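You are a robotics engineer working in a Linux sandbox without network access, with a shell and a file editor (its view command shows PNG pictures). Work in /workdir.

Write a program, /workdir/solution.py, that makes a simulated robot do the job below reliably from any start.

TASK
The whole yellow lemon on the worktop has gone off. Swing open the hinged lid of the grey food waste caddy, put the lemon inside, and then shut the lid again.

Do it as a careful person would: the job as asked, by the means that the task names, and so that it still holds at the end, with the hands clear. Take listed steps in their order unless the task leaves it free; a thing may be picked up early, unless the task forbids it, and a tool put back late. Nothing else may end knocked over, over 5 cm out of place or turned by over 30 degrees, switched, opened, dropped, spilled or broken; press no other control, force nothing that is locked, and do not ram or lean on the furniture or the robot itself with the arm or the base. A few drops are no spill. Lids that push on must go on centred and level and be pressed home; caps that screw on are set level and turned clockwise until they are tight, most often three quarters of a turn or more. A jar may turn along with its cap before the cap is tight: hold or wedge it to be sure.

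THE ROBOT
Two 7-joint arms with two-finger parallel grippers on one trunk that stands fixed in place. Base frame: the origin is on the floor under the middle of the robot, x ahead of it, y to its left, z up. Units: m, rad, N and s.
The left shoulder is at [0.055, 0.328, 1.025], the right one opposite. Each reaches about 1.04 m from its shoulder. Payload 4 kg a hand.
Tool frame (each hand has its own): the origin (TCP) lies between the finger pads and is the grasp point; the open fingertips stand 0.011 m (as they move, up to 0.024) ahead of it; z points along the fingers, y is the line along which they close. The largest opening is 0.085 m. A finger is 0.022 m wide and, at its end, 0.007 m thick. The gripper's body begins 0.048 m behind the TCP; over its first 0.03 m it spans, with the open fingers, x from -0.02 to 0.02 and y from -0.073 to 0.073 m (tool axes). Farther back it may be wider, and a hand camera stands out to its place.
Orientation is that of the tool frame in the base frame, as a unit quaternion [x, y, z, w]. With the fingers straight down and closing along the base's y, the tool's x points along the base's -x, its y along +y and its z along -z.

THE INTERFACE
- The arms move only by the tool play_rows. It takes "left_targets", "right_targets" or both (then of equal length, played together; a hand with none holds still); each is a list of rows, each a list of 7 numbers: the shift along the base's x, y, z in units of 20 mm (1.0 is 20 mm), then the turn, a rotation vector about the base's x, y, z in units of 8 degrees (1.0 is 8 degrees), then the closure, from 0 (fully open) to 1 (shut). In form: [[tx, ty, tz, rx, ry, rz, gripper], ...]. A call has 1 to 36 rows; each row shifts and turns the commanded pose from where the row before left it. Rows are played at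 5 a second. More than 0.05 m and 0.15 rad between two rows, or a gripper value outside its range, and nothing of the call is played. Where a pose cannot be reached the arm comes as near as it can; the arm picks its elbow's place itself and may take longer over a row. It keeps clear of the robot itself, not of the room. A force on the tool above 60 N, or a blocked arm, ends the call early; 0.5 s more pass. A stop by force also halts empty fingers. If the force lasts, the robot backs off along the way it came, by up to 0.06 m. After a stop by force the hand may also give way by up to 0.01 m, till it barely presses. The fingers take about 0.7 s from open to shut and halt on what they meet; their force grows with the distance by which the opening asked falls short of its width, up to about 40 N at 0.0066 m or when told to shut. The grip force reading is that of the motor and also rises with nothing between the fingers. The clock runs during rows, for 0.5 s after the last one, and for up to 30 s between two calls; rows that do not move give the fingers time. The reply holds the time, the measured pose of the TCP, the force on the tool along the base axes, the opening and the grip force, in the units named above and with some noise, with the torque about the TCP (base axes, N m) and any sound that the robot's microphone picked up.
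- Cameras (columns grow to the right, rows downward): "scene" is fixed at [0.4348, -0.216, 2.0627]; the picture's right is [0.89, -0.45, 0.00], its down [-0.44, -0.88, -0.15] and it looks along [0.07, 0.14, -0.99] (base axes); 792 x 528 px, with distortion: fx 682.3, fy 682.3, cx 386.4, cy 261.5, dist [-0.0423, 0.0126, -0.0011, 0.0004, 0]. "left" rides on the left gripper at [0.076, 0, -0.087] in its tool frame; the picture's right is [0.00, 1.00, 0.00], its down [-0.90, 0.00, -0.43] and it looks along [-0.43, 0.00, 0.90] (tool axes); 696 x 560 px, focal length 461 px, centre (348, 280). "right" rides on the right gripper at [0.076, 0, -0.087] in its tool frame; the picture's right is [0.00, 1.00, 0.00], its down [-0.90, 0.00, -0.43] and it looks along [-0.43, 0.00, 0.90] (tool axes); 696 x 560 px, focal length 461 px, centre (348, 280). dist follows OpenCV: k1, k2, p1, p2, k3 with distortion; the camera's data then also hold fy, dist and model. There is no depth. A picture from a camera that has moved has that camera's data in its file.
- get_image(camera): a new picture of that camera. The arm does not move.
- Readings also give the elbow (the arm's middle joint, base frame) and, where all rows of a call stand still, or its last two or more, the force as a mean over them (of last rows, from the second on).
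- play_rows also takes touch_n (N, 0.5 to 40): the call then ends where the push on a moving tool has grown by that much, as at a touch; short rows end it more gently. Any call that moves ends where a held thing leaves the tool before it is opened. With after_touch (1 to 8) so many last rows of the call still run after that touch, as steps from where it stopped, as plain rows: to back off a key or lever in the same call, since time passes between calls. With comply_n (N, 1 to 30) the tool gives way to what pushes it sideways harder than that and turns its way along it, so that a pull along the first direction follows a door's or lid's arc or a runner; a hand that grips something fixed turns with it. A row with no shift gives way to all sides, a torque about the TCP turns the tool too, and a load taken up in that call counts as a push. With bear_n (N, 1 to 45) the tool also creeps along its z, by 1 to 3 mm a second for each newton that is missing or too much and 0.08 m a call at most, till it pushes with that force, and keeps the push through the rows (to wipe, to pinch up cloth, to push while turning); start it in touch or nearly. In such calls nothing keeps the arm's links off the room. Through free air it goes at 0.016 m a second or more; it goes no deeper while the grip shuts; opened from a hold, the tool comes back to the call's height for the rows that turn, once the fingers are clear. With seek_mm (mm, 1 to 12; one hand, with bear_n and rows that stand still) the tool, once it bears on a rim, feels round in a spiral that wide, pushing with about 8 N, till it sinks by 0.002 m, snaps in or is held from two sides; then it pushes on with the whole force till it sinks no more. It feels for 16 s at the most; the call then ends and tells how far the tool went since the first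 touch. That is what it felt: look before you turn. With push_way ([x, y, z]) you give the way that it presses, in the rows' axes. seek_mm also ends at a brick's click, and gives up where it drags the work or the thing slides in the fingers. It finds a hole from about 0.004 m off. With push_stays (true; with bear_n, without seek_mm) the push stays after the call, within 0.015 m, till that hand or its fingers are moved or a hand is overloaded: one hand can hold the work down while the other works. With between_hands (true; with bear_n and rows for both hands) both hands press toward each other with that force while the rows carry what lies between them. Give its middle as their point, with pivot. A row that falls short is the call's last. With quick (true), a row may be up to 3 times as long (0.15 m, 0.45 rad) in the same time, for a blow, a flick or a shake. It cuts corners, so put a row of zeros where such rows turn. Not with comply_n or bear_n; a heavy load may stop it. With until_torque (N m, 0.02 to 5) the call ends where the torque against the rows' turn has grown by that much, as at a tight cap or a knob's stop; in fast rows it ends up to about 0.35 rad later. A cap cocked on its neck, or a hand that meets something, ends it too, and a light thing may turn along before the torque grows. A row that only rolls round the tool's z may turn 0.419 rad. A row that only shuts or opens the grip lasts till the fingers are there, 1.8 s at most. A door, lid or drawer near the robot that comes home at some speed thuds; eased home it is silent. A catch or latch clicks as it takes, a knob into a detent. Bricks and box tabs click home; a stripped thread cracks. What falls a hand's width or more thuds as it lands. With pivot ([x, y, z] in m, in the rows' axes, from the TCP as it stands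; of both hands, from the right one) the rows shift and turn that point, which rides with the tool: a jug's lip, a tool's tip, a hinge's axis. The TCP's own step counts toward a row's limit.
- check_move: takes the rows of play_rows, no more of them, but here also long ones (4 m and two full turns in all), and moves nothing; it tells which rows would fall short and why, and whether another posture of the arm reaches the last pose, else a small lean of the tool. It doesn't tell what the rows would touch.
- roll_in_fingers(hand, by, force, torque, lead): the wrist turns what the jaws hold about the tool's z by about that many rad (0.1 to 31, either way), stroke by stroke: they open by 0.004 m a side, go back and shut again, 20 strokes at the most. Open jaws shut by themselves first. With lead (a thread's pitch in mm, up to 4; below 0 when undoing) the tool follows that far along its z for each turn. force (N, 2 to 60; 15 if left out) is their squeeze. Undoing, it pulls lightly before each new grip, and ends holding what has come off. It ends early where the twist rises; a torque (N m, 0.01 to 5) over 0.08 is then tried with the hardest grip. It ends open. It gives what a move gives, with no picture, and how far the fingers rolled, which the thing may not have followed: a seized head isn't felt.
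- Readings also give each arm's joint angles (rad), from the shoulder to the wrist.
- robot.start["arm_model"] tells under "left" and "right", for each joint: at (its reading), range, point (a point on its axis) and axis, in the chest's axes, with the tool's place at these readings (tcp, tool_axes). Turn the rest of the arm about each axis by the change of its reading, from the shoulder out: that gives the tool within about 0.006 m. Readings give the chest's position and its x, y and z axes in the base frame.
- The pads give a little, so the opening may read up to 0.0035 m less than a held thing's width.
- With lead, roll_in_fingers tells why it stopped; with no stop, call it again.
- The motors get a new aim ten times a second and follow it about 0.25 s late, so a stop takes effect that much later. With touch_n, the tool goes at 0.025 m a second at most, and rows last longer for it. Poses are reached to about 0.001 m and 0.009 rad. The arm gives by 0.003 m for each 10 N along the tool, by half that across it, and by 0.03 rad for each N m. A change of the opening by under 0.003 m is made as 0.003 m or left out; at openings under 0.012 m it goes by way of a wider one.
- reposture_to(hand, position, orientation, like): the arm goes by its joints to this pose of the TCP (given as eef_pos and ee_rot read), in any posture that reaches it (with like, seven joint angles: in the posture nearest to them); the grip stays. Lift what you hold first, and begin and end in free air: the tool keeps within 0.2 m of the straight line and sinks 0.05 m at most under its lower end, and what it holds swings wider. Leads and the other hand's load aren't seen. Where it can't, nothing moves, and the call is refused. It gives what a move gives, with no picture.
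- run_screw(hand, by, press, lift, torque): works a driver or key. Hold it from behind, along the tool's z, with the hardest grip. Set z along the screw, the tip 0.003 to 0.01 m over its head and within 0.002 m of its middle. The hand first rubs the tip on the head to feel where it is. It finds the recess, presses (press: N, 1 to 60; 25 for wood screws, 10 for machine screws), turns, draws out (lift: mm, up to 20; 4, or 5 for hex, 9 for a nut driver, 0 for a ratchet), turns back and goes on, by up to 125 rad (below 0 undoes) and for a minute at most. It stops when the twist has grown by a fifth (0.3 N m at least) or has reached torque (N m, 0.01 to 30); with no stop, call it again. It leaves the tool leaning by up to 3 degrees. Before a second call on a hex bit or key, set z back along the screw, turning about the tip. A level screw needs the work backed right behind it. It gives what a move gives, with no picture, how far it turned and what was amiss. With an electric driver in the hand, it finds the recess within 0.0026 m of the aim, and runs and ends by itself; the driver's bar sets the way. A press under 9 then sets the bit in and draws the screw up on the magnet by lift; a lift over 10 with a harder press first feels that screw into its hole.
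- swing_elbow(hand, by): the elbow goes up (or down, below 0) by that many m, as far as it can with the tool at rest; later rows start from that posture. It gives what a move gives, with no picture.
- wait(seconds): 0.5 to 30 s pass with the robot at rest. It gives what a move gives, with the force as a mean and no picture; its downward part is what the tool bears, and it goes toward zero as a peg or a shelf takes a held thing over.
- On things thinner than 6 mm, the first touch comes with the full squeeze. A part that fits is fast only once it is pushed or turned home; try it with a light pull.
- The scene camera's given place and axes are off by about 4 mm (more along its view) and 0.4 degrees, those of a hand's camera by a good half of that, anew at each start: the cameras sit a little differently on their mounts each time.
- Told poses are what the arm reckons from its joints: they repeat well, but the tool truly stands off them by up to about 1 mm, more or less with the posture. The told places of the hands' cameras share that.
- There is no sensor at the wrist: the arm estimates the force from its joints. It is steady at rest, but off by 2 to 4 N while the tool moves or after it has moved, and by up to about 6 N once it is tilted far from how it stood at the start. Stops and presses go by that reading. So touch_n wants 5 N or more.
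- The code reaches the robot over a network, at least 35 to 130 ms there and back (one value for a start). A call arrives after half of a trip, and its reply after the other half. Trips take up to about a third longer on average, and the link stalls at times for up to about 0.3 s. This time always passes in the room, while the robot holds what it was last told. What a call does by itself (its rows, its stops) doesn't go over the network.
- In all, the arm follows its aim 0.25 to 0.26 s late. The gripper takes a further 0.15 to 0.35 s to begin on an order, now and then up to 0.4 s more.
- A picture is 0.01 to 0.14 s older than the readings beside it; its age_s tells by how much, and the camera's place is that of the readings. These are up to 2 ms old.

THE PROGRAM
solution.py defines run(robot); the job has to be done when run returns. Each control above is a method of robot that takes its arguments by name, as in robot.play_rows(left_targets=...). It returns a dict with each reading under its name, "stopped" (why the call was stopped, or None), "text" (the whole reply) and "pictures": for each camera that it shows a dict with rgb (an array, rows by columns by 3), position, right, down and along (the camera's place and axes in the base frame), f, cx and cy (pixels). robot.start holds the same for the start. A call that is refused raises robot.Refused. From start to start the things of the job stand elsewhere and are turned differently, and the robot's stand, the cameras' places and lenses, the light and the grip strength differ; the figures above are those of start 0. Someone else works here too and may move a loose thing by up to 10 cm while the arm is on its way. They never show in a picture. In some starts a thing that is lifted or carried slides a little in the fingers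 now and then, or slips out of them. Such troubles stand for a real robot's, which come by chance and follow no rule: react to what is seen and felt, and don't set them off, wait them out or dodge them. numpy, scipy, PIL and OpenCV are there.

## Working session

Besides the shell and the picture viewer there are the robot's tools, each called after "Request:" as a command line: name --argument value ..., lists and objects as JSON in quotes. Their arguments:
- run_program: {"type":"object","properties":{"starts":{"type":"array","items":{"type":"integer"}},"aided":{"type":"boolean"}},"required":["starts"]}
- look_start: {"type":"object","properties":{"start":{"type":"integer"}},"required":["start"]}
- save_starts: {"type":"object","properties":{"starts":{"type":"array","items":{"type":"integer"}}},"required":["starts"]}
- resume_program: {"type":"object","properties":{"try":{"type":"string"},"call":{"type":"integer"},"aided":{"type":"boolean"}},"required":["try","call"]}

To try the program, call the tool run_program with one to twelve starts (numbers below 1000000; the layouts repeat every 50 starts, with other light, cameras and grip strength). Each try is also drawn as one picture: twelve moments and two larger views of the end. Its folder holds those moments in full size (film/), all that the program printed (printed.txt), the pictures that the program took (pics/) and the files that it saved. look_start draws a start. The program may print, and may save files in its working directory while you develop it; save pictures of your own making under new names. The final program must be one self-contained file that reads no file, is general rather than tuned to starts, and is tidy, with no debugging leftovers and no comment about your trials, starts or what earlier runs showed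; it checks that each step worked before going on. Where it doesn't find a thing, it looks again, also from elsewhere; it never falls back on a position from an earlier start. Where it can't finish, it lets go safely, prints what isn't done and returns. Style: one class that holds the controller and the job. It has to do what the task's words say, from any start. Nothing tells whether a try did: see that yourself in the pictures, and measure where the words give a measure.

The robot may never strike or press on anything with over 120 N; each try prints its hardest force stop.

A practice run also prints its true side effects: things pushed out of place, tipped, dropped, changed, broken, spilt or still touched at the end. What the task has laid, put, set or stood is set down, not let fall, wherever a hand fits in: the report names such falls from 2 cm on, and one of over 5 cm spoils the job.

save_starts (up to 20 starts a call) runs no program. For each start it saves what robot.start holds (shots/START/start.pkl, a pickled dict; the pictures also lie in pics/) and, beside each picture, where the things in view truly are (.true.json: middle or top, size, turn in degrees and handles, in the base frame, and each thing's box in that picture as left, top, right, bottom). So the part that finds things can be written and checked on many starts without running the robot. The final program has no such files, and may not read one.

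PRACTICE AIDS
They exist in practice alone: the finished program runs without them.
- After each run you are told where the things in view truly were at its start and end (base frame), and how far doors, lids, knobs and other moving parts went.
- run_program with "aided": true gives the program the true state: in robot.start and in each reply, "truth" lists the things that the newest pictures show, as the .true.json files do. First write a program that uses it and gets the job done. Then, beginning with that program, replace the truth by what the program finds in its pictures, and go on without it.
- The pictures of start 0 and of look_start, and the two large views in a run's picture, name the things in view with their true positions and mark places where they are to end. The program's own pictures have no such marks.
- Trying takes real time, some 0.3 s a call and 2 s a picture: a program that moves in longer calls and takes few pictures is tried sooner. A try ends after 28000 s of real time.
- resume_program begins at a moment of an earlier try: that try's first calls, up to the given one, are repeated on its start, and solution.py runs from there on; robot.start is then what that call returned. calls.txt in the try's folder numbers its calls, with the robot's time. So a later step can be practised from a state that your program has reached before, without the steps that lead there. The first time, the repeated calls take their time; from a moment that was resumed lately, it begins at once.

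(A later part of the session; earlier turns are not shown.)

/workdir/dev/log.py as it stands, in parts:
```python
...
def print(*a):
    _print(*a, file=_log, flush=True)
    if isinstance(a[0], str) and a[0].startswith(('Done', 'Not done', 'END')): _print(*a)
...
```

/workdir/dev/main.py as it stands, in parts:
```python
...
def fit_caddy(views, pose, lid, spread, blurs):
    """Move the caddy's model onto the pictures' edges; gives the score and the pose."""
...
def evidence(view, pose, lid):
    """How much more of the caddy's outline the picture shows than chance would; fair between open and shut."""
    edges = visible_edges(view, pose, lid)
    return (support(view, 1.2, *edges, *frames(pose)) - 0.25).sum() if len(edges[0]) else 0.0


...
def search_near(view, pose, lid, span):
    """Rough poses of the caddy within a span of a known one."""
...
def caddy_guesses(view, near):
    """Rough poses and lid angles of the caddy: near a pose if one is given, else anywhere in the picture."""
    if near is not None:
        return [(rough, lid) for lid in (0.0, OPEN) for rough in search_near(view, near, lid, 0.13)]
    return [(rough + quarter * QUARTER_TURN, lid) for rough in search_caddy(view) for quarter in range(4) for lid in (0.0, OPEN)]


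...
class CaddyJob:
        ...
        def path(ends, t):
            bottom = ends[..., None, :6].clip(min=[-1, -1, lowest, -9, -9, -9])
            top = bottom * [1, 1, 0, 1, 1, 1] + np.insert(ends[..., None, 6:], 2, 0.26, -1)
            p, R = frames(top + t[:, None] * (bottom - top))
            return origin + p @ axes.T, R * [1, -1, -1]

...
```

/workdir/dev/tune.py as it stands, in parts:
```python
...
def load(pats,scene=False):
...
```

View /tmp/c.png

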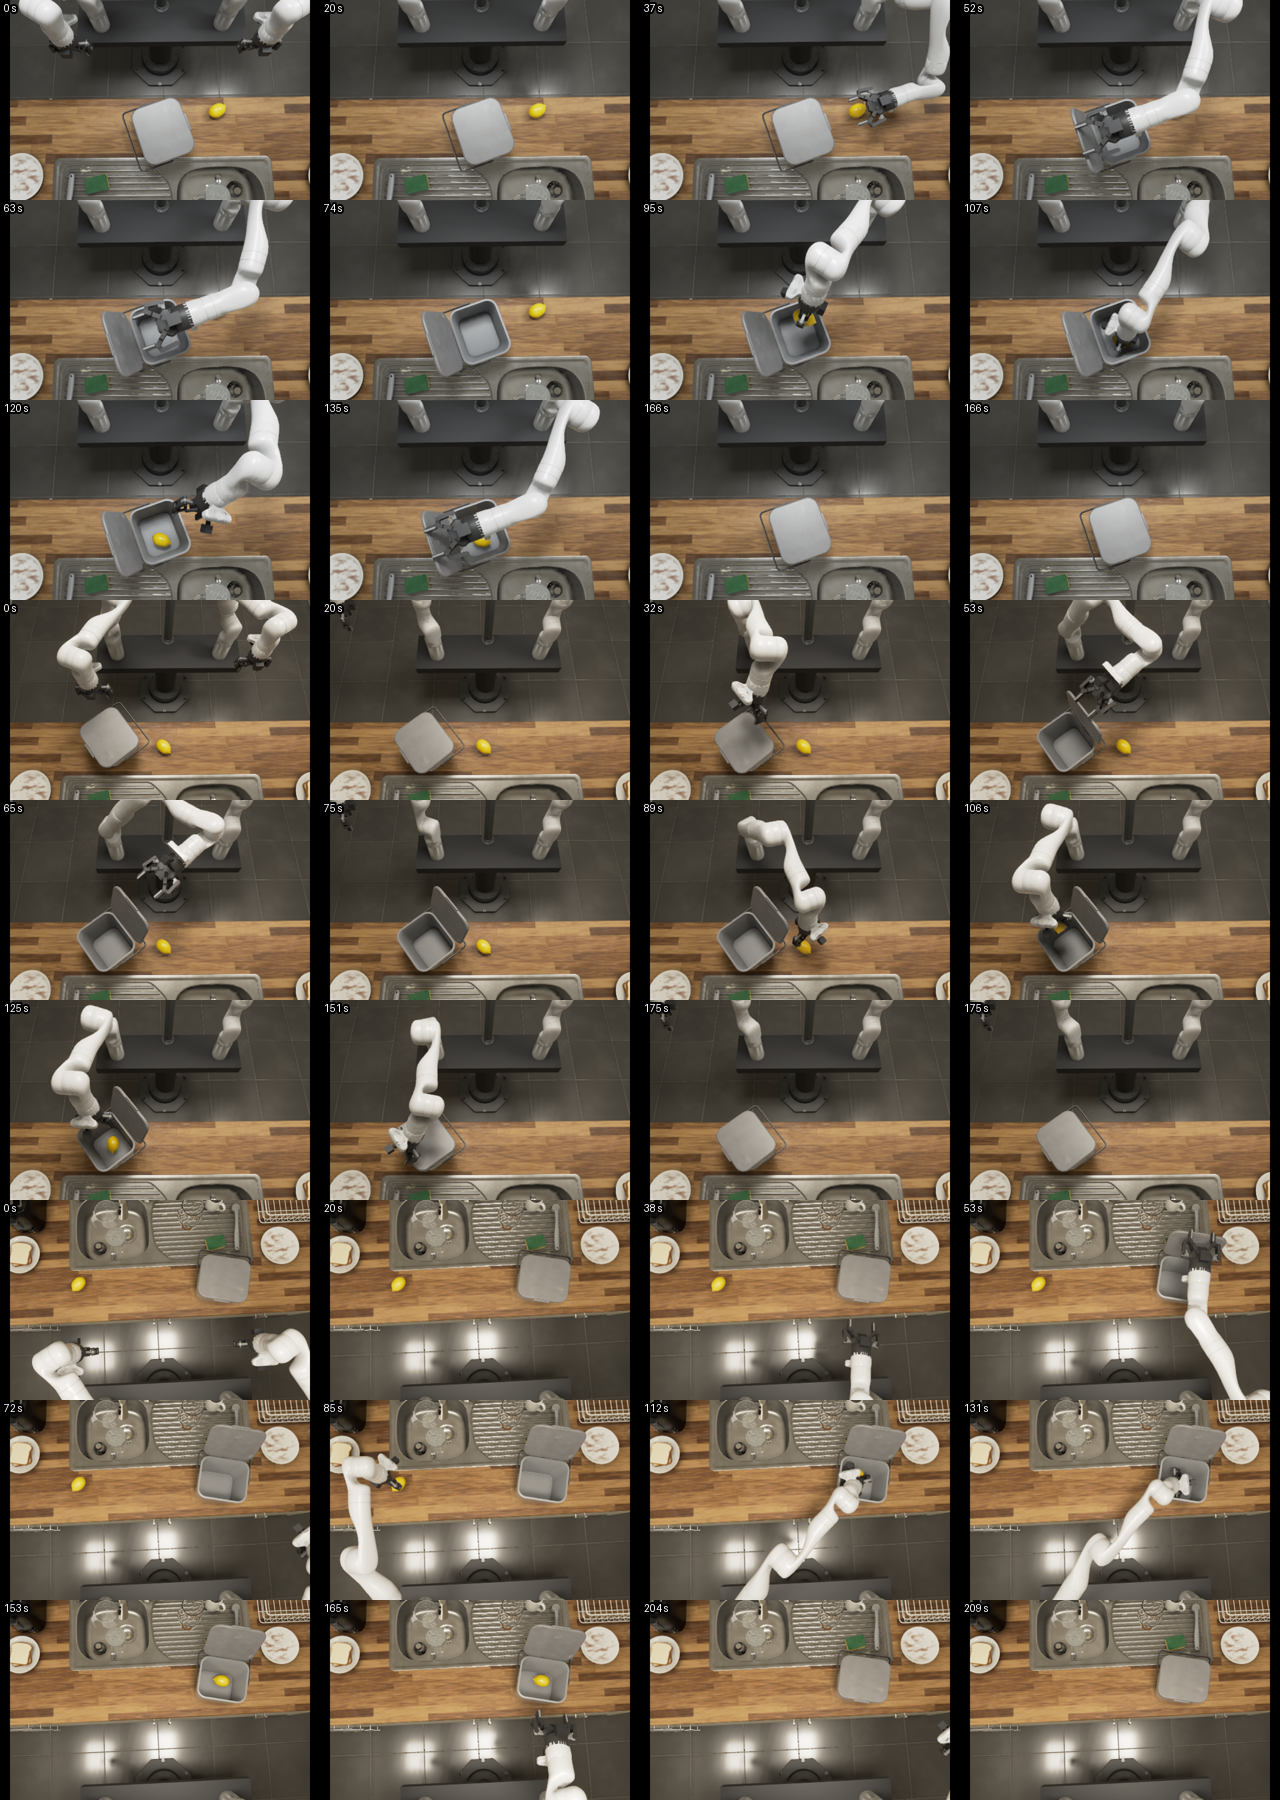

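```bash
cd /workdir && sed -n 28,56p runs/028_start34/calls.txt | tr '\n' ';'; echo; ls runs/028_start34/pics | grep png | tr '\n' ' '; python - <<'EOF'
from PIL import Image
import numpy as np, glob, json
def row(fs):
    ims=[np.array(Image.open(f).convert('RGB').resize((348,280))) for f in fs]
    while len(ims)<5: ims.append(ims[0]*0)
    return np.hstack(ims)
a=[f'runs/028_start35/pics/{n}.png' for n in ('007_scene','010_right','012_right','014_right','021_scene')]
b=sorted(glob.glob('runs/028_start34/pics/*_left.png'))[1:]
print(b)
for f in b: print(f, np.round(json.load(open(f.replace('.png','.json')))['position'],3))
Image.fromarray(np.vstack([row(a),row(b[:5])]+([row(b[5:10])] if len(b)>5 else []))).save('/tmp/c.png')
EOF
```

```text
28 86.9 s get_image;29 88.4 s play_rows;30 88.5 s get_image;31 89.5 s play_rows;32 92.2 s play_rows;33 94.0 s play_rows;34 95.8 s play_rows;35 103.5 s play_rows;36 103.6 s get_image;37 111.6 s play_rows;38 115.3 s play_rows;39 120.1 s play_rows;40 120.2 s get_image;41 125.4 s play_rows;42 131.0 s play_rows;43 132.6 s play_rows;44 134.1 s play_rows;45 139.3 s play_rows;46 140.8 s play_rows;47 140.9 s get_image;48 147.3 s play_rows;49 153.3 s play_rows;50 153.4 s get_image;51 155.5 s get_image;52 160.6 s play_rows;53 165.5 s play_rows;54 165.6 s get_image;55 169.4 s play_rows;56 169.5 s get_image;
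000_left.png 000_right.png 000_scene.png 007_scene.png 011_right.png 014_right.png 016_right.png 030_right.png 034_scene.png 038_left.png 040_left.png 048_left.png 054_left.png 063_left.png 067_scene.png 068_scene.png 072_right.png 074_right.png 076_right.png 088_right.png 092_scene.png ['runs/028_start34/pics/038_left.png', 'runs/028_start34/pics/040_left.png', 'runs/028_start34/pics/048_left.png', 'runs/028_start34/pics/054_left.png', 'runs/028_start34/pics/063_left.png']
runs/028_start34/pics/038_left.png [0.742 0.361 1.132]
runs/028_start34/pics/040_left.png [0.748 0.356 1.079]
runs/028_start34/pics/048_left.png [ 0.672 -0.182  1.239]
runs/028_start34/pics/054_left.png [ 0.614 -0.294  1.264]
runs/028_start34/pics/063_left.png [ 0.616 -0.29   1.262]
```

View /tmp/c.png

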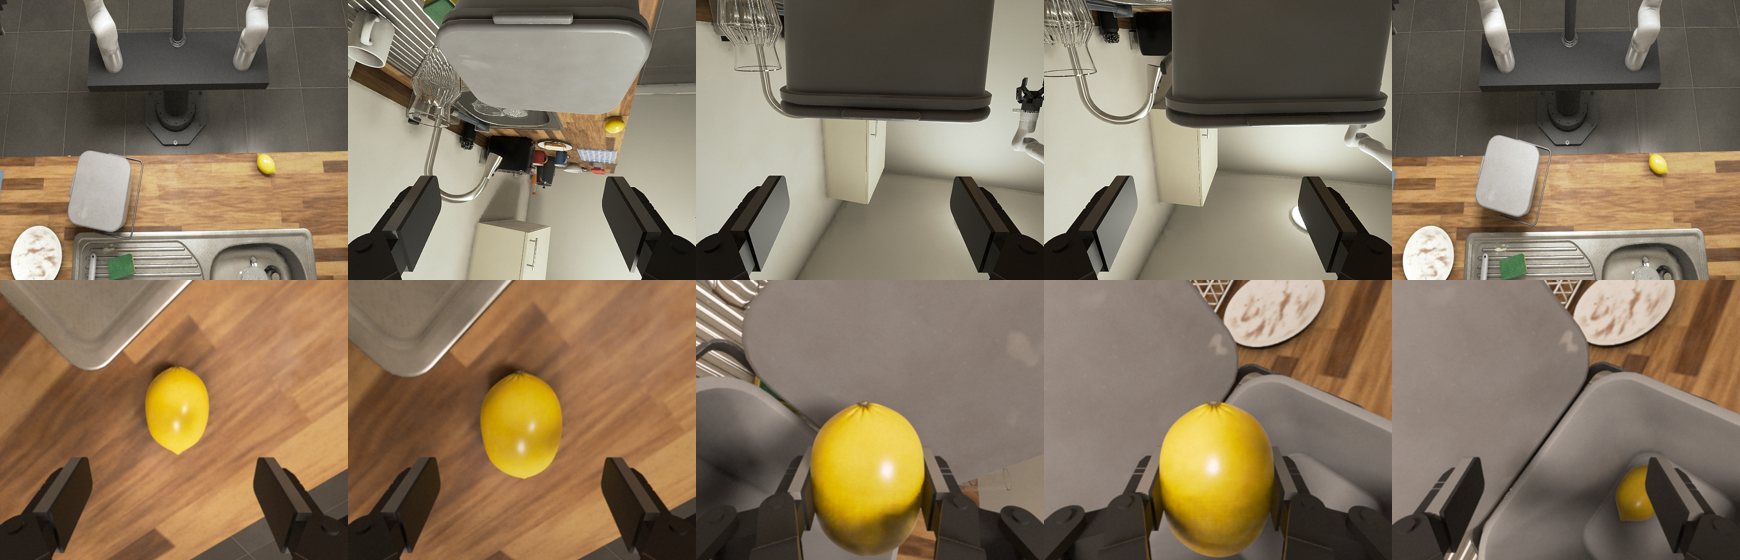

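```bash
cd /workdir && cat > solution.py <<'EOF'
def run(robot):
    print(robot.start["text"][:1500])
    robot.get_image(camera="left")
    robot.get_image(camera="scene")
EOF
```

```text
(no output)
```

Request:
resume_program --try "028_start34" --call 37

```text
start 34: the program ran to its end; ended at 112 s after 2 calls; force stops 0; side effects: lemon is still touched; picture: runs/029_start34/film.png
truly, at the start (base frame, m): food waste caddy lid middle [0.649, -0.269, 1.095], turned to -0.0 degrees (shut 0.0, open 108.0); lemon middle [0.694, 0.409, 0.928]; food waste caddy middle [0.65, -0.269, 0.994], turned -102.0 degrees; food waste caddy handle middle [0.742, -0.288, 1.053], turned to -94.0 degrees (shut -94.0, open 94.0)
truly, at the end (base frame, m): food waste caddy lid middle [0.776, -0.295, 1.179], turned to 108.0 degrees (shut 0.0, open 108.0); lemon middle [0.68, -0.276, 0.982]; food waste caddy middle [0.648, -0.268, 0.994], turned -102.0 degrees; food waste caddy handle middle [0.74, -0.288, 1.053], turned to -94.0 degrees (shut -94.0, open 94.0); sponge middle [0.875, -0.29, 0.914]; cut glass carafe middle [0.994, -0.16, 0.994], turned -82.0 degrees; dish brush middle [0.96, -0.405, 0.917], turned -2.0 degrees; greasy plate middle [0.845, -0.62, 0.91], turned -90.0 degrees; stained mug middle [1.075, -0.305, 0.945], turned -140.0 degrees
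truly, parts that move: food waste caddy lid turns from 0 (shut) to 108 (open) degrees: -0 at the start, -0 to 108 on the way, 108 at the end; food waste caddy handle turns from -94 (shut) to 94 (open) degrees: -94 at the start, -94 to -94 on the way, -94 at the end; spray rocker turns from 12 (shut) to 0 (open) degrees: 0 at the start, 0 to 0 on the way, 0 at the end; toaster browning dial turns from 0 (shut) to 250 (open) degrees: 100 at the start, 100 to 100 on the way, 100 at the end; spray head slides from 0 (shut) to 150 (open) mm: -0 at the start, -0 to -0 on the way, -0 at the end; pause button slides from 3 (shut) to 0 (open) mm: -0 at the start, -0 to -0 on the way, -0 at the end; toaster cancel button slides from 0 (shut) to 2 (open) mm: -0 at the start, -0 to -0 on the way, -0 at the end; top drawer slides from 0 (shut) to 475 (open) mm: 0 at the start, 0 to 0 on the way, 0 at the end
time_s: 111.6
left_eef_pos: [0.6784, -0.2732, 0.987]
left_ee_rot: [0.947, 0.071, 0.214, 0.227]
left_wrist_force: [0.0, -2.3, -1.1]
left_ft_torque: [0.13, 0.06, 0.17]
left_gripper_width: 0.0504
left_grasp_force: 34.3
left_joint angles: [0.738, 1.066, -0.194, 0.494, 0.232, 0.958, -0.998]
left_elbow: [0.336, 0.0868, 1.2288]
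right_eef_pos: [0.1381, -0.6773, 1.1768]
right_ee_rot: [0.776, -0.626, 0.056, 0.045]
right_wrist_force: [-1.8, -0.6, -0.5]
right_ft_torque: [0.2, -0.35, 0.15]
right_gripper_width: 0.0851
right_grasp_force: 0.1
right_joint angles: [-0.974, -0.012, 0.374, 1.463, 0.005, 1.546, -0.009]
right_elbow: [0.0541, -0.331, 1.4461]
left joints allow a turn about the tool's z of: [4.189, -2.094]
chest position: [0.0001, 0.0, 1.0247]
chest axes: [[1.0, 0.0, 0.0], [0.0, 1.0, 0.0], [0.0, 0.0, 1.0]]
```

```bash
cd /workdir && cp dev/main.py solution.py && cmp solution.py dev/main_v5.py && ls -d runs/029*/ && ls runs/029*/pics | tail -6
```

```text
runs/029_start34/
052_left.json
052_left.png
053_scene.json
053_scene.png
```

Request:
run_program --starts '[40,41,42,43,44,45,46,47,48,49]'

```text
start 40: the program ran to its end; ended at 179 s after 62 calls; force stops 0; side effects: none; picture: runs/030_start40/film.png
truly, at the start (base frame, m): food waste caddy lid middle [0.619, -0.178, 1.095], turned to -0.0 degrees (shut 0.0, open 108.0); lemon middle [0.673, 0.217, 0.928]; food waste caddy middle [0.62, -0.179, 0.994], turned -144.0 degrees; food waste caddy handle middle [0.675, -0.255, 1.053], turned to -94.0 degrees (shut -94.0, open 94.0)
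truly, at the end (base frame, m): food waste caddy lid middle [0.626, -0.19, 1.095], turned to -0.0 degrees (shut 0.0, open 108.0); lemon middle [0.609, -0.184, 0.932]
truly, parts that move: food waste caddy lid turns from 0 (shut) to 108 (open) degrees: -0 at the start, -0 to 108 on the way, -0 at the end; food waste caddy handle turns from -94 (shut) to 94 (open) degrees: -94 at the start, -94 to -94 on the way, -94 at the end; spray rocker turns from 12 (shut) to 0 (open) degrees: 0 at the start, 0 to 0 on the way, 0 at the end; spray head slides from 0 (shut) to 150 (open) mm: -0 at the start, -0 to -0 on the way, -0 at the end; pause button slides from 3 (shut) to 0 (open) mm: -0 at the start, -0 to -0 on the way, -0 at the end; strainer knob slides from 0 (shut) to 4 (open) mm: 0 at the start, 0 to 0 on the way, 0 at the end
Done: the lemon lies in the caddy and the lid is shut.

start 41: the program ran to its end; ended at 145 s after 58 calls; force stops 0; side effects: none; picture: runs/030_start41/film.png
truly, at the start (base frame, m): food waste caddy lid middle [0.454, -0.555, 1.095], turned to -0.0 degrees (shut 0.0, open 108.0); lemon middle [0.532, -0.339, 0.928]; food waste caddy middle [0.455, -0.555, 0.994], turned -97.0 degrees; food waste caddy handle middle [0.548, -0.567, 1.053], turned to -94.0 degrees (shut -94.0, open 94.0); sponge middle [0.449, -0.859, 0.914]
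truly, at the end (base frame, m): food waste caddy lid middle [0.455, -0.555, 1.095], turned to -0.0 degrees (shut 0.0, open 108.0); food waste caddy middle [0.456, -0.555, 0.994], turned -97.0 degrees; food waste caddy handle middle [0.549, -0.567, 1.053], turned to -94.0 degrees (shut -94.0, open 94.0); sponge middle [0.449, -0.859, 0.914]
truly, parts that move: food waste caddy lid turns from 0 (shut) to 108 (open) degrees: -0 at the start, -0 to 108 on the way, -0 at the end; food waste caddy handle turns from -94 (shut) to 94 (open) degrees: -94 at the start, -94 to -94 on the way, -94 at the end; pause button slides from 3 (shut) to 0 (open) mm: -0 at the start, -0 to -0 on the way, -0 at the end; spray rocker turns from 12 (shut) to 0 (open) degrees: 0 at the start, 0 to 0 on the way, 0 at the end; spray head slides from 0 (shut) to 150 (open) mm: -0 at the start, -0 to -0 on the way, -0 at the end; tap spout turns from -29 (shut) to 75 (open) degrees: -29.3 at the start, -29.3 to -29.3 on the way, -29.3 at the end
Done: the lemon lies in the caddy and the lid is shut.

start 42: the program ran to its end; ended at 173 s after 61 calls; force stops 0; side effects: none; picture: runs/030_start42/film.png
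truly, at the start (base frame, m): food waste caddy lid middle [0.651, -0.08, 1.095], turned to -0.0 degrees (shut 0.0, open 108.0); lemon middle [0.609, 0.218, 0.928]; food waste caddy middle [0.65, -0.08, 0.994], turned 112.0 degrees; food waste caddy handle middle [0.563, -0.114, 1.053], turned to -94.0 degrees (shut -94.0, open 94.0)
truly, at the end (base frame, m): food waste caddy lid middle [0.65, -0.081, 1.095], turned to -0.0 degrees (shut 0.0, open 108.0); lemon middle [0.664, -0.086, 0.932]; food waste caddy middle [0.649, -0.082, 0.994], turned 112.0 degrees
truly, parts that move: food waste caddy lid turns from 0 (shut) to 108 (open) degrees: -0 at the start, -0 to 108 on the way, -0 at the end; food waste caddy handle turns from -94 (shut) to 94 (open) degrees: -94 at the start, -94 to -94 on the way, -94 at the end; spray head slides from 0 (shut) to 150 (open) mm: -0 at the start, -0 to -0 on the way, -0 at the end; tap spout turns from -29 (shut) to 75 (open) degrees: -29.3 at the start, -29.3 to -29.3 on the way, -29.3 at the end
Done: the lemon lies in the caddy and the lid is shut.

start 43: the program ran to its end; ended at 183 s after 65 calls; force stops 0; side effects: none; picture: runs/030_start43/film.png
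truly, at the start (base frame, m): food waste caddy lid middle [0.668, -0.272, 1.095], turned to -0.0 degrees (shut 0.0, open 108.0); lemon middle [0.716, 0.178, 0.928]; food waste caddy middle [0.668, -0.273, 0.994], turned -178.0 degrees; food waste caddy handle middle [0.672, -0.367, 1.053], turned to -94.0 degrees (shut -94.0, open 94.0)
truly, at the end (base frame, m): food waste caddy lid middle [0.66, -0.287, 1.095], turned to -0.0 degrees (shut 0.0, open 108.0); lemon middle [0.653, -0.277, 0.932]; food waste caddy middle [0.66, -0.288, 0.994], turned -177.0 degrees
truly, parts that move: food waste caddy lid turns from 0 (shut) to 108 (open) degrees: -0 at the start, -0 to 108 on the way, -0 at the end; food waste caddy handle turns from -94 (shut) to 94 (open) degrees: -94 at the start, -94 to -94 on the way, -94 at the end; spray rocker turns from 12 (shut) to 0 (open) degrees: 0 at the start, 0 to 0 on the way, 0 at the end; spray head slides from 0 (shut) to 150 (open) mm: -0 at the start, -0 to -0 on the way, -0 at the end; tap spout turns from -29 (shut) to 75 (open) degrees: -29.3 at the start, -29.3 to -29.3 on the way, -29.3 at the end
Done: the lemon lies in the caddy and the lid is shut.

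start 44: the program ran to its end; ended at 178 s after 61 calls; force stops 0; side effects: none; picture: runs/030_start44/film.png
truly, at the start (base frame, m): food waste caddy lid middle [0.613, -0.05, 1.095], turned to -0.0 degrees (shut 0.0, open 108.0); lemon middle [0.618, 0.213, 0.928]; food waste caddy middle [0.613, -0.049, 0.994], turned -28.0 degrees; food waste caddy handle middle [0.658, 0.033, 1.053], turned to -94.0 degrees (shut -94.0, open 94.0)
truly, at the end (base frame, m): food waste caddy lid middle [0.617, -0.039, 1.095], turned to -0.0 degrees (shut 0.0, open 108.0); lemon middle [0.634, -0.037, 0.932]; food waste caddy middle [0.618, -0.038, 0.994], turned -28.0 degrees
truly, parts that move: food waste caddy lid turns from 0 (shut) to 108 (open) degrees: -0 at the start, -0 to 108 on the way, -0 at the end; food waste caddy handle turns from -94 (shut) to 94 (open) degrees: -94 at the start, -94 to -94 on the way, -94 at the end; pause button slides from 3 (shut) to 0 (open) mm: -0 at the start, -0 to -0 on the way, -0 at the end; spray rocker turns from 12 (shut) to 0 (open) degrees: 0 at the start, 0 to 0 on the way, 0 at the end; spray head slides from 0 (shut) to 150 (open) mm: -0 at the start, -0 to -0 on the way, -0 at the end; tap spout turns from -29 (shut) to 75 (open) degrees: -29.3 at the start, -29.3 to -29.3 on the way, -29.3 at the end; strainer knob slides from 0 (shut) to 4 (open) mm: 0 at the start, 0 to 0 on the way, 0 at the end
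Done: the lemon lies in the caddy and the lid is shut.

start 45: the program ran to its end; ended at 173 s after 61 calls; force stops 0; side effects: none; picture: runs/030_start45/film.png
truly, at the start (base frame, m): food waste caddy lid middle [0.609, -0.228, 1.095], turned to -0.0 degrees (shut 0.0, open 108.0); lemon middle [0.606, 0.265, 0.928]; food waste caddy middle [0.609, -0.229, 0.994], turned 157.0 degrees; food waste caddy handle middle [0.572, -0.315, 1.053], turned to -94.0 degrees (shut -94.0, open 94.0)
truly, at the end (base frame, m): food waste caddy lid middle [0.606, -0.239, 1.095], turned to -0.0 degrees (shut 0.0, open 108.0); lemon middle [0.649, -0.257, 0.932]; food waste caddy middle [0.605, -0.24, 0.994], turned 157.0 degrees
truly, parts that move: food waste caddy lid turns from 0 (shut) to 108 (open) degrees: -0 at the start, -0 to 108 on the way, -0 at the end; food waste caddy handle turns from -94 (shut) to 94 (open) degrees: -94 at the start, -94 to -94 on the way, -94 at the end; pause button slides from 3 (shut) to 0 (open) mm: -0 at the start, -0 to -0 on the way, -0 at the end; spray rocker turns from 12 (shut) to 0 (open) degrees: 0 at the start, 0 to 0 on the way, 0 at the end; spray head slides from 0 (shut) to 150 (open) mm: -0 at the start, -0 to -0 on the way, -0 at the end; tap spout turns from -29 (shut) to 75 (open) degrees: -29.3 at the start, -29.3 to -29.3 on the way, -29.3 at the end
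Done: the lemon lies in the caddy and the lid is shut.

start 46: the program ran to its end; ended at 176 s after 62 calls; force stops 0; side effects: none; picture: runs/030_start46/film.png
truly, at the start (base frame, m): food waste caddy lid middle [0.605, -0.162, 1.095], turned to -0.0 degrees (shut 0.0, open 108.0); lemon middle [0.847, 0.124, 0.928]; food waste caddy middle [0.604, -0.161, 0.994], turned 48.0 degrees; food waste caddy handle middle [0.534, -0.098, 1.053], turned to -94.0 degrees (shut -94.0, open 94.0); sponge middle [0.697, -0.47, 0.914]; greasy plate middle [0.442, -0.682, 0.91], turned -135.0 degrees
truly, at the end (base frame, m): food waste caddy lid middle [0.597, -0.158, 1.095], turned to -0.0 degrees (shut 0.0, open 108.0); dish cloth middle [0.11, -0.797, 0.901], its own corners [[0.111, -0.601, 0.901], [-0.08, -0.788, 0.902], [0.106, -0.984, 0.901], [0.297, -0.797, 0.903]], 100% lying open; tall glass middle [0.269, -0.933, 0.975], turned -135.0 degrees; tumbler middle [0.343, -0.852, 0.946], turned -135.0 degrees; greasy plate middle [0.442, -0.682, 0.91], turned -135.0 degrees
truly, parts that move: food waste caddy lid turns from 0 (shut) to 108 (open) degrees: -0 at the start, -0 to 108 on the way, -0 at the end; food waste caddy handle turns from -94 (shut) to 94 (open) degrees: -94 at the start, -94 to -94 on the way, -94 at the end
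Done: the lemon lies in the caddy and the lid is shut.

start 47: the program ran to its end; ended at 157 s after 59 calls; force stops 0; side effects: none; picture: runs/030_start47/film.png
truly, at the start (base frame, m): food waste caddy lid middle [0.541, -0.395, 1.095], turned to -0.0 degrees (shut 0.0, open 108.0); lemon middle [0.555, -0.042, 0.928]; food waste caddy middle [0.54, -0.395, 0.994], turned 95.0 degrees; food waste caddy handle middle [0.447, -0.403, 1.053], turned to -94.0 degrees (shut -94.0, open 94.0)
truly, at the end (base frame, m): food waste caddy lid middle [0.512, -0.401, 1.095], turned to -0.0 degrees (shut 0.0, open 108.0); food waste caddy middle [0.511, -0.401, 0.994], turned 95.0 degrees; food waste caddy handle middle [0.418, -0.409, 1.053], turned to -94.0 degrees (shut -94.0, open 94.0)
truly, parts that move: food waste caddy lid turns from 0 (shut) to 108 (open) degrees: -0 at the start, -0 to 108 on the way, -0 at the end; food waste caddy handle turns from -94 (shut) to 94 (open) degrees: -94 at the start, -94 to -94 on the way, -94 at the end
Done: the lemon lies in the caddy and the lid is shut.

start 48: the program ran to its end; ended at 165 s after 60 calls; force stops 0; side effects: none; picture: runs/030_start48/film.png
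truly, at the start (base frame, m): food waste caddy lid middle [0.714, -0.227, 1.095], turned to -0.0 degrees (shut 0.0, open 108.0); lemon middle [0.595, 0.185, 0.928]; food waste caddy middle [0.715, -0.227, 0.994], turned -84.0 degrees
truly, at the end (base frame, m): food waste caddy lid middle [0.714, -0.228, 1.095], turned to -0.0 degrees (shut 0.0, open 108.0); lemon middle [0.716, -0.21, 0.932]
truly, parts that move: food waste caddy lid turns from 0 (shut) to 108 (open) degrees: -0 at the start, -0 to 108 on the way, -0 at the end; food waste caddy handle turns from -94 (shut) to 94 (open) degrees: -94 at the start, -94 to -94 on the way, -94 at the end; spray rocker turns from 12 (shut) to 0 (open) degrees: 0 at the start, 0 to 0 on the way, 0 at the end; spray head slides from 0 (shut) to 150 (open) mm: -0 at the start, -0 to -0 on the way, -0 at the end; tap spout turns from -29 (shut) to 75 (open) degrees: -29.3 at the start, -29.3 to -29.3 on the way, -29.3 at the end
Done: the lemon lies in the caddy and the lid is shut.

start 49: the program ran to its end; ended at 246 s after 86 calls; force stops 0; side effects: none; picture: runs/030_start49/film.png
truly, at the start (base frame, m): food waste caddy lid middle [0.645, -0.342, 1.095], turned to -0.0 degrees (shut 0.0, open 108.0); lemon middle [0.594, 0.346, 0.928]; food waste caddy middle [0.645, -0.341, 0.994], turned 1.0 degrees; food waste caddy handle middle [0.643, -0.247, 1.053], turned to -94.0 degrees (shut -94.0, open 94.0)
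truly, at the end (base frame, m): food waste caddy lid middle [0.641, -0.262, 1.095], turned to -0.0 degrees (shut 0.0, open 108.0); lemon middle [0.699, -0.284, 0.932]; food waste caddy middle [0.641, -0.261, 0.994], turned 0.0 degrees
truly, parts that move: food waste caddy lid turns from 0 (shut) to 108 (open) degrees: -0 at the start, -0 to 108 on the way, -0 at the end; food waste caddy handle turns from -94 (shut) to 94 (open) degrees: -94 at the start, -94 to -94 on the way, -94 at the end; pause button slides from 3 (shut) to 0 (open) mm: -0 at the start, -0 to -0 on the way, -0 at the end; spray rocker turns from 12 (shut) to 0 (open) degrees: 0 at the start, 0 to 0 on the way, 0 at the end; spray head slides from 0 (shut) to 150 (open) mm: -0 at the start, -0 to -0 on the way, -0 at the end
Done: the lemon lies in the caddy and the lid is shut.
```

```bash
cd /workdir && python - <<'EOF'
from PIL import Image
import numpy as np, glob
ims=[np.array(Image.open(f'runs/030_start{s}/film.png').convert('RGB'))[:600] for s in (41,46,47)]
Image.fromarray(np.vstack(ims)).save('/tmp/c.png')
fs=[f for f in sorted(glob.glob('runs/030_start49/pics/*.png')) if '/000_' not in f]
print([f.split('/')[-1] for f in fs])
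t=[np.array(Image.open(f).convert('RGB').resize((290,220))) for f in fs]
while len(t)%6: t.append(t[0]*0)
Image.fromarray(np.vstack([np.hstack(t[i:i+6]) for i in range(0,len(t),6)])).save('/tmp/d.png')
EOF
cat runs/030_start49/calls.txt | tr '\n' ';'
```

```text
['007_scene.png', '010_right.png', '017_scene.png', '020_right.png', '022_right.png', '024_right.png', '031_scene.png', '034_right.png', '036_right.png', '038_right.png', '054_right.png', '058_scene.png', '062_left.png', '064_left.png', '073_left.png', '082_left.png', '089_right.png', '093_right.png', '095_right.png', '109_right.png', '112_scene.png']
1 1.7 s play_rows;2 10.0 s reposture_to;3 11.4 s play_rows;4 20.4 s reposture_to;5 20.5 s get_image;6 32.7 s play_rows;7 32.8 s get_image;8 34.7 s play_rows;9 36.7 s play_rows;10 38.1 s play_rows;11 44.9 s play_rows;12 45.0 s get_image;13 53.0 s play_rows;14 53.2 s get_image;15 55.8 s play_rows;16 55.9 s get_image;17 57.9 s play_rows;18 58.0 s get_image;19 59.4 s play_rows;20 61.4 s play_rows;21 62.8 s play_rows;22 68.3 s play_rows;23 68.4 s get_image;24 78.0 s play_rows;25 78.1 s get_image;26 80.7 s play_rows;27 80.8 s get_image;28 82.6 s play_rows;29 82.7 s get_image;30 84.7 s play_rows;31 86.5 s play_rows;32 88.3 s play_rows;33 93.3 s play_rows;34 98.3 s play_rows;35 105.5 s play_rows;36 107.2 s play_rows;37 109.2 s play_rows;38 110.6 s play_rows;39 114.3 s play_rows;40 114.4 s get_image;41 120.3 s play_rows;42 124.9 s play_rows;43 125.0 s get_image;44 132.9 s play_rows;45 134.5 s swing_elbow;46 134.6 s get_image;47 136.0 s play_rows;48 136.1 s get_image;49 137.2 s play_rows;50 140.0 s play_rows;51 142.7 s play_rows;52 144.6 s play_rows;53 150.0 s play_rows;54 154.6 s play_rows;55 154.7 s get_image;56 160.1 s play_rows;57 165.3 s play_rows;58 166.7 s play_rows;59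 169.4 s play_rows;60 173.8 s play_rows;61 175.4 s play_rows;62 175.5 s get_image;63 182.7 s play_rows;64 189.3 s play_rows;65 194.6 s play_rows;66 199.4 s play_rows;67 199.5 s get_image;68 203.0 s play_rows;69 204.8 s swing_elbow;70 205.0 s get_image;71 206.8 s play_rows;72 206.9 s get_image;73 209.1 s play_rows;74 210.5 s play_rows;75 212.1 s play_rows;76 217.1 s play_rows;77 222.1 s play_rows;78 227.0 s play_rows;79 231.9 s play_rows;80 233.5 s play_rows;81 235.6 s play_rows;82 237.0 s play_rows;83 239.0 s play_rows;84 239.2 s get_image;85 246.2 s play_rows;86 246.4 s get_image;
```

View /tmp/c.png

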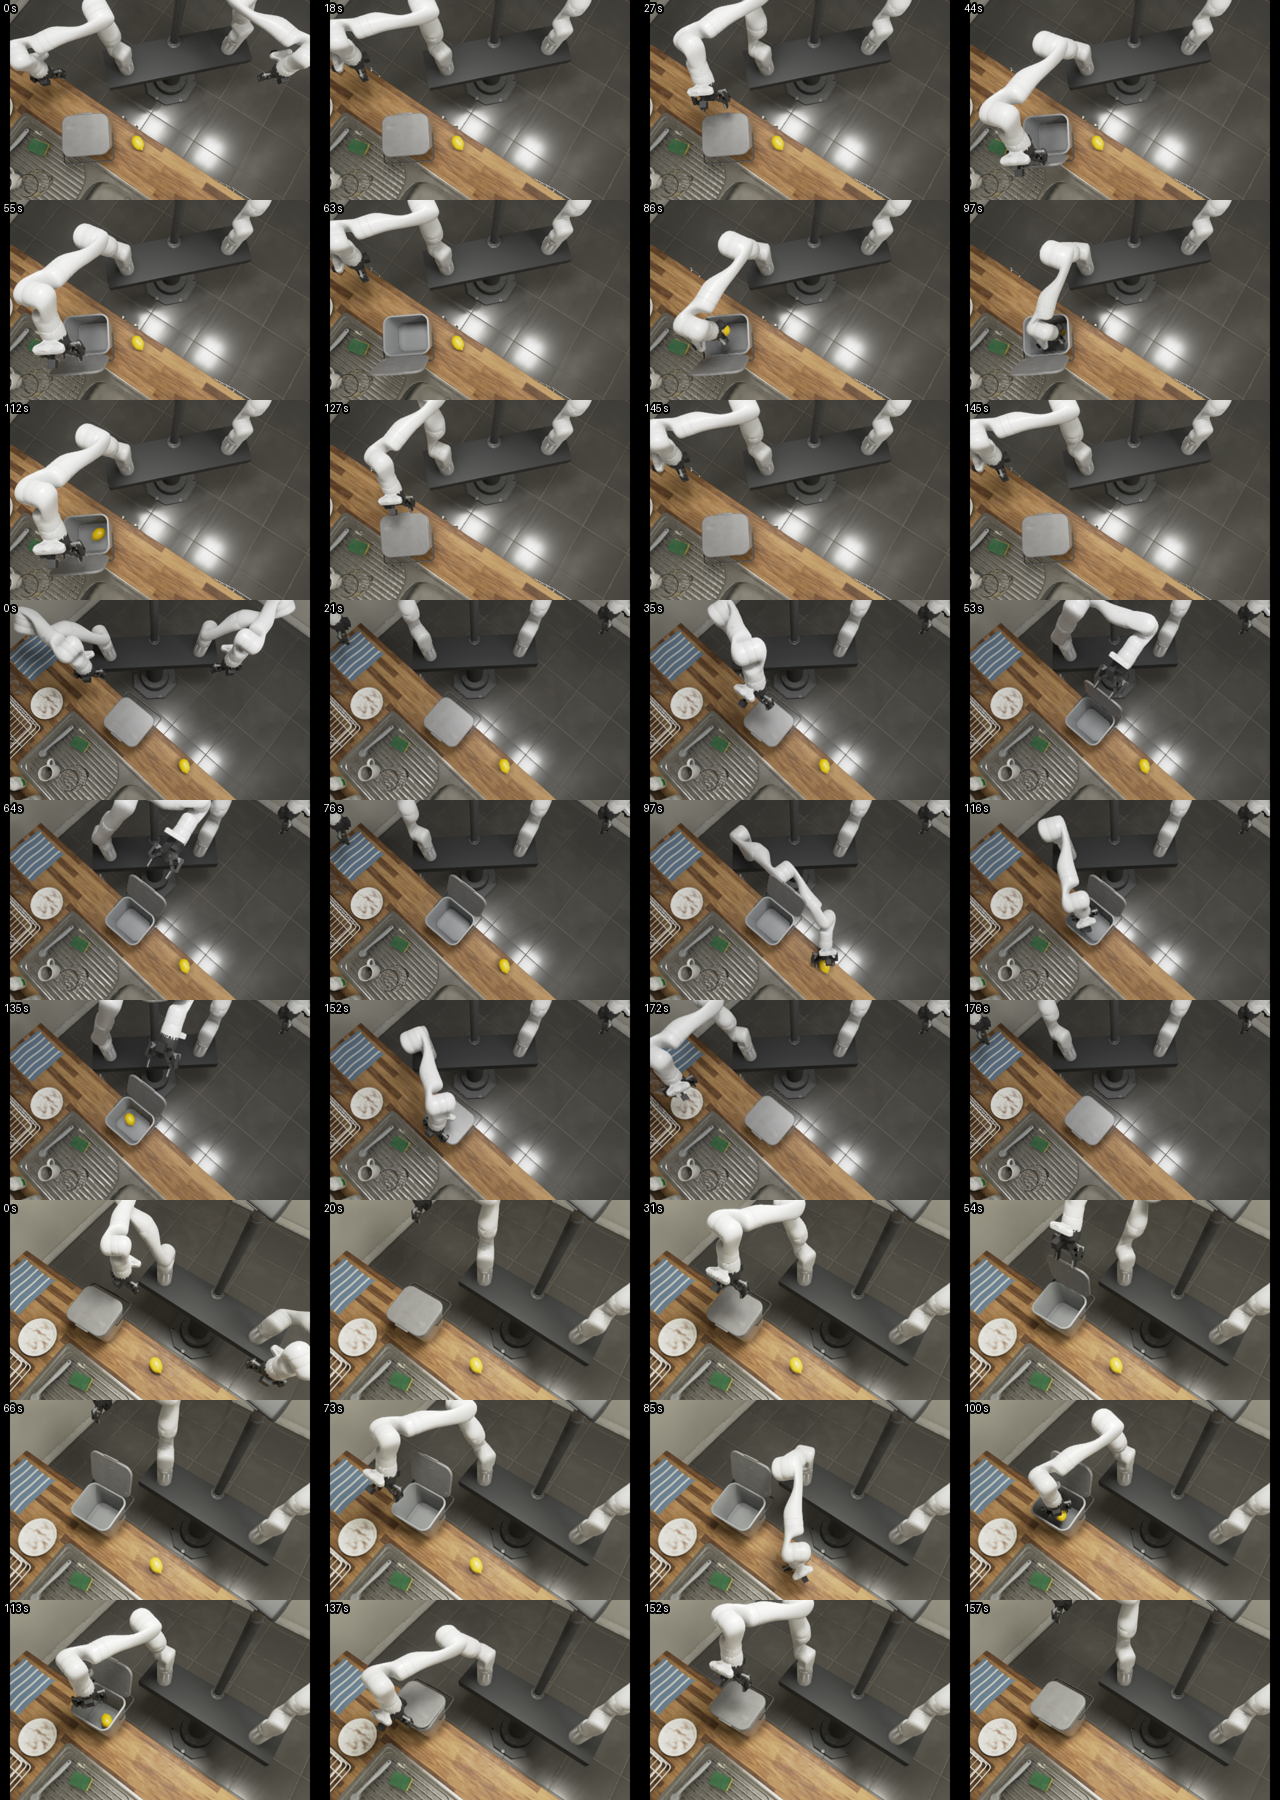

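View /tmp/d.png

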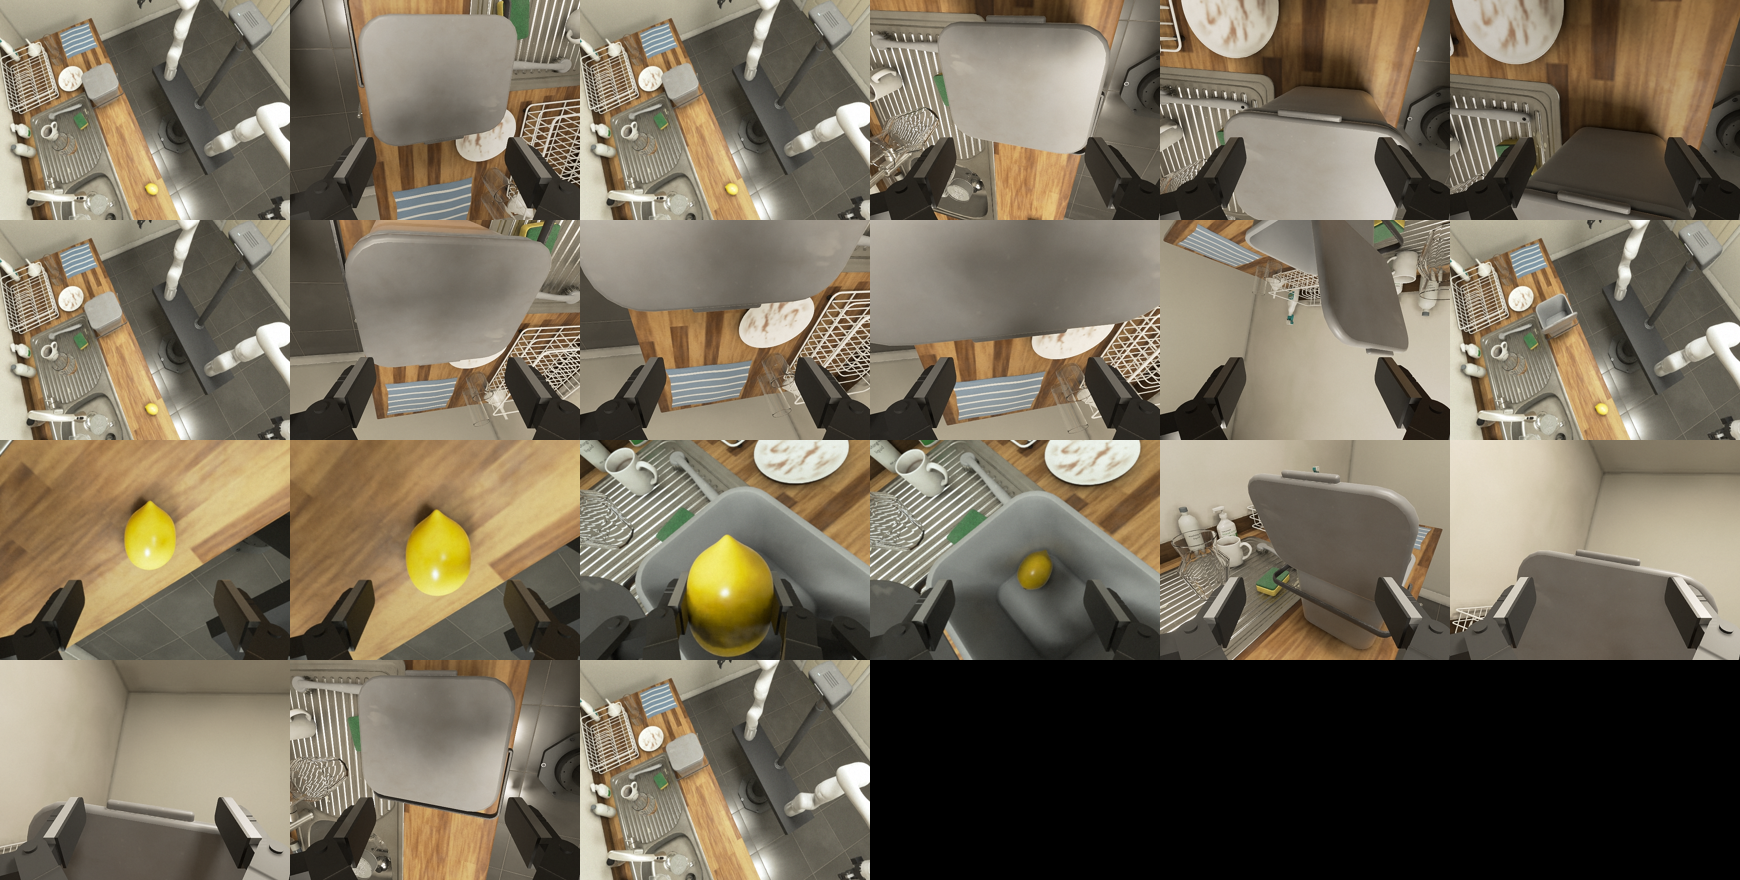

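```bash
cd /workdir && python - <<'EOF'
import sys, json, numpy as np
sys.path.insert(0,'dev')
import main as M
from PIL import Image
np.set_printoptions(precision=3,suppress=True)
def load(n):
    f='runs/030_start49/pics/'+n
    v=json.load(open(f+'.json')); v={k:(np.array(x) if isinstance(x,list) else x) for k,x in v.items()}
    v['rgb']=np.array(Image.open(f+'.png').convert('RGB')); return v
v=load('007_scene'); print([k for k in v])
fits=[(v,M.fit_caddy([v],r,l,0.008,(3,1.5,0.8))[1],l) for r,l in M.caddy_guesses(v,None)]
for f in sorted(fits,key=lambda f:-M.evidence(*f))[:5]: print('%.1f'%M.evidence(*f),f[1][:2],'%.0f'%((np.degrees(f[1][3])+90+180)%360-180),f[2])
h=load('010_right')
for yaw in (1,181):
    p=np.array([.645,-.341,.9,np.radians(yaw-90),0,0])
    fs=[M.fit_caddy([h],r,0.,0.002,(2.5,1.2)) for r in M.search_near(h,p,0.,0.036)]
    s,q=max(fs,key=lambda f:f[0]); print(yaw,'%.2f'%s,'%.1f'%M.evidence(h,q,0.),q)
EOF
cat dev/main.py dev/log.py > solution.py
```

```text
['position', 'right', 'down', 'along', 'f', 'cx', 'cy', 'fy', 'dist', 'model', 'age_s', 'rgb']
69.2 [ 0.65  -0.341] -180 0.0
65.7 [ 0.65  -0.342] 1 0.0
46.3 [ 0.65  -0.348] -179 1.8849555921538759
21.6 [ 0.201 -0.035] -90 1.8849555921538759
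21.4 [ 0.653 -0.358] 1 1.8849555921538759
1 0.53 46.2 [ 0.65  -0.34   0.899 -1.542 -0.    -0.002]
181 0.42 29.3 [ 0.65  -0.342  0.899  1.592 -0.     0.001]
```

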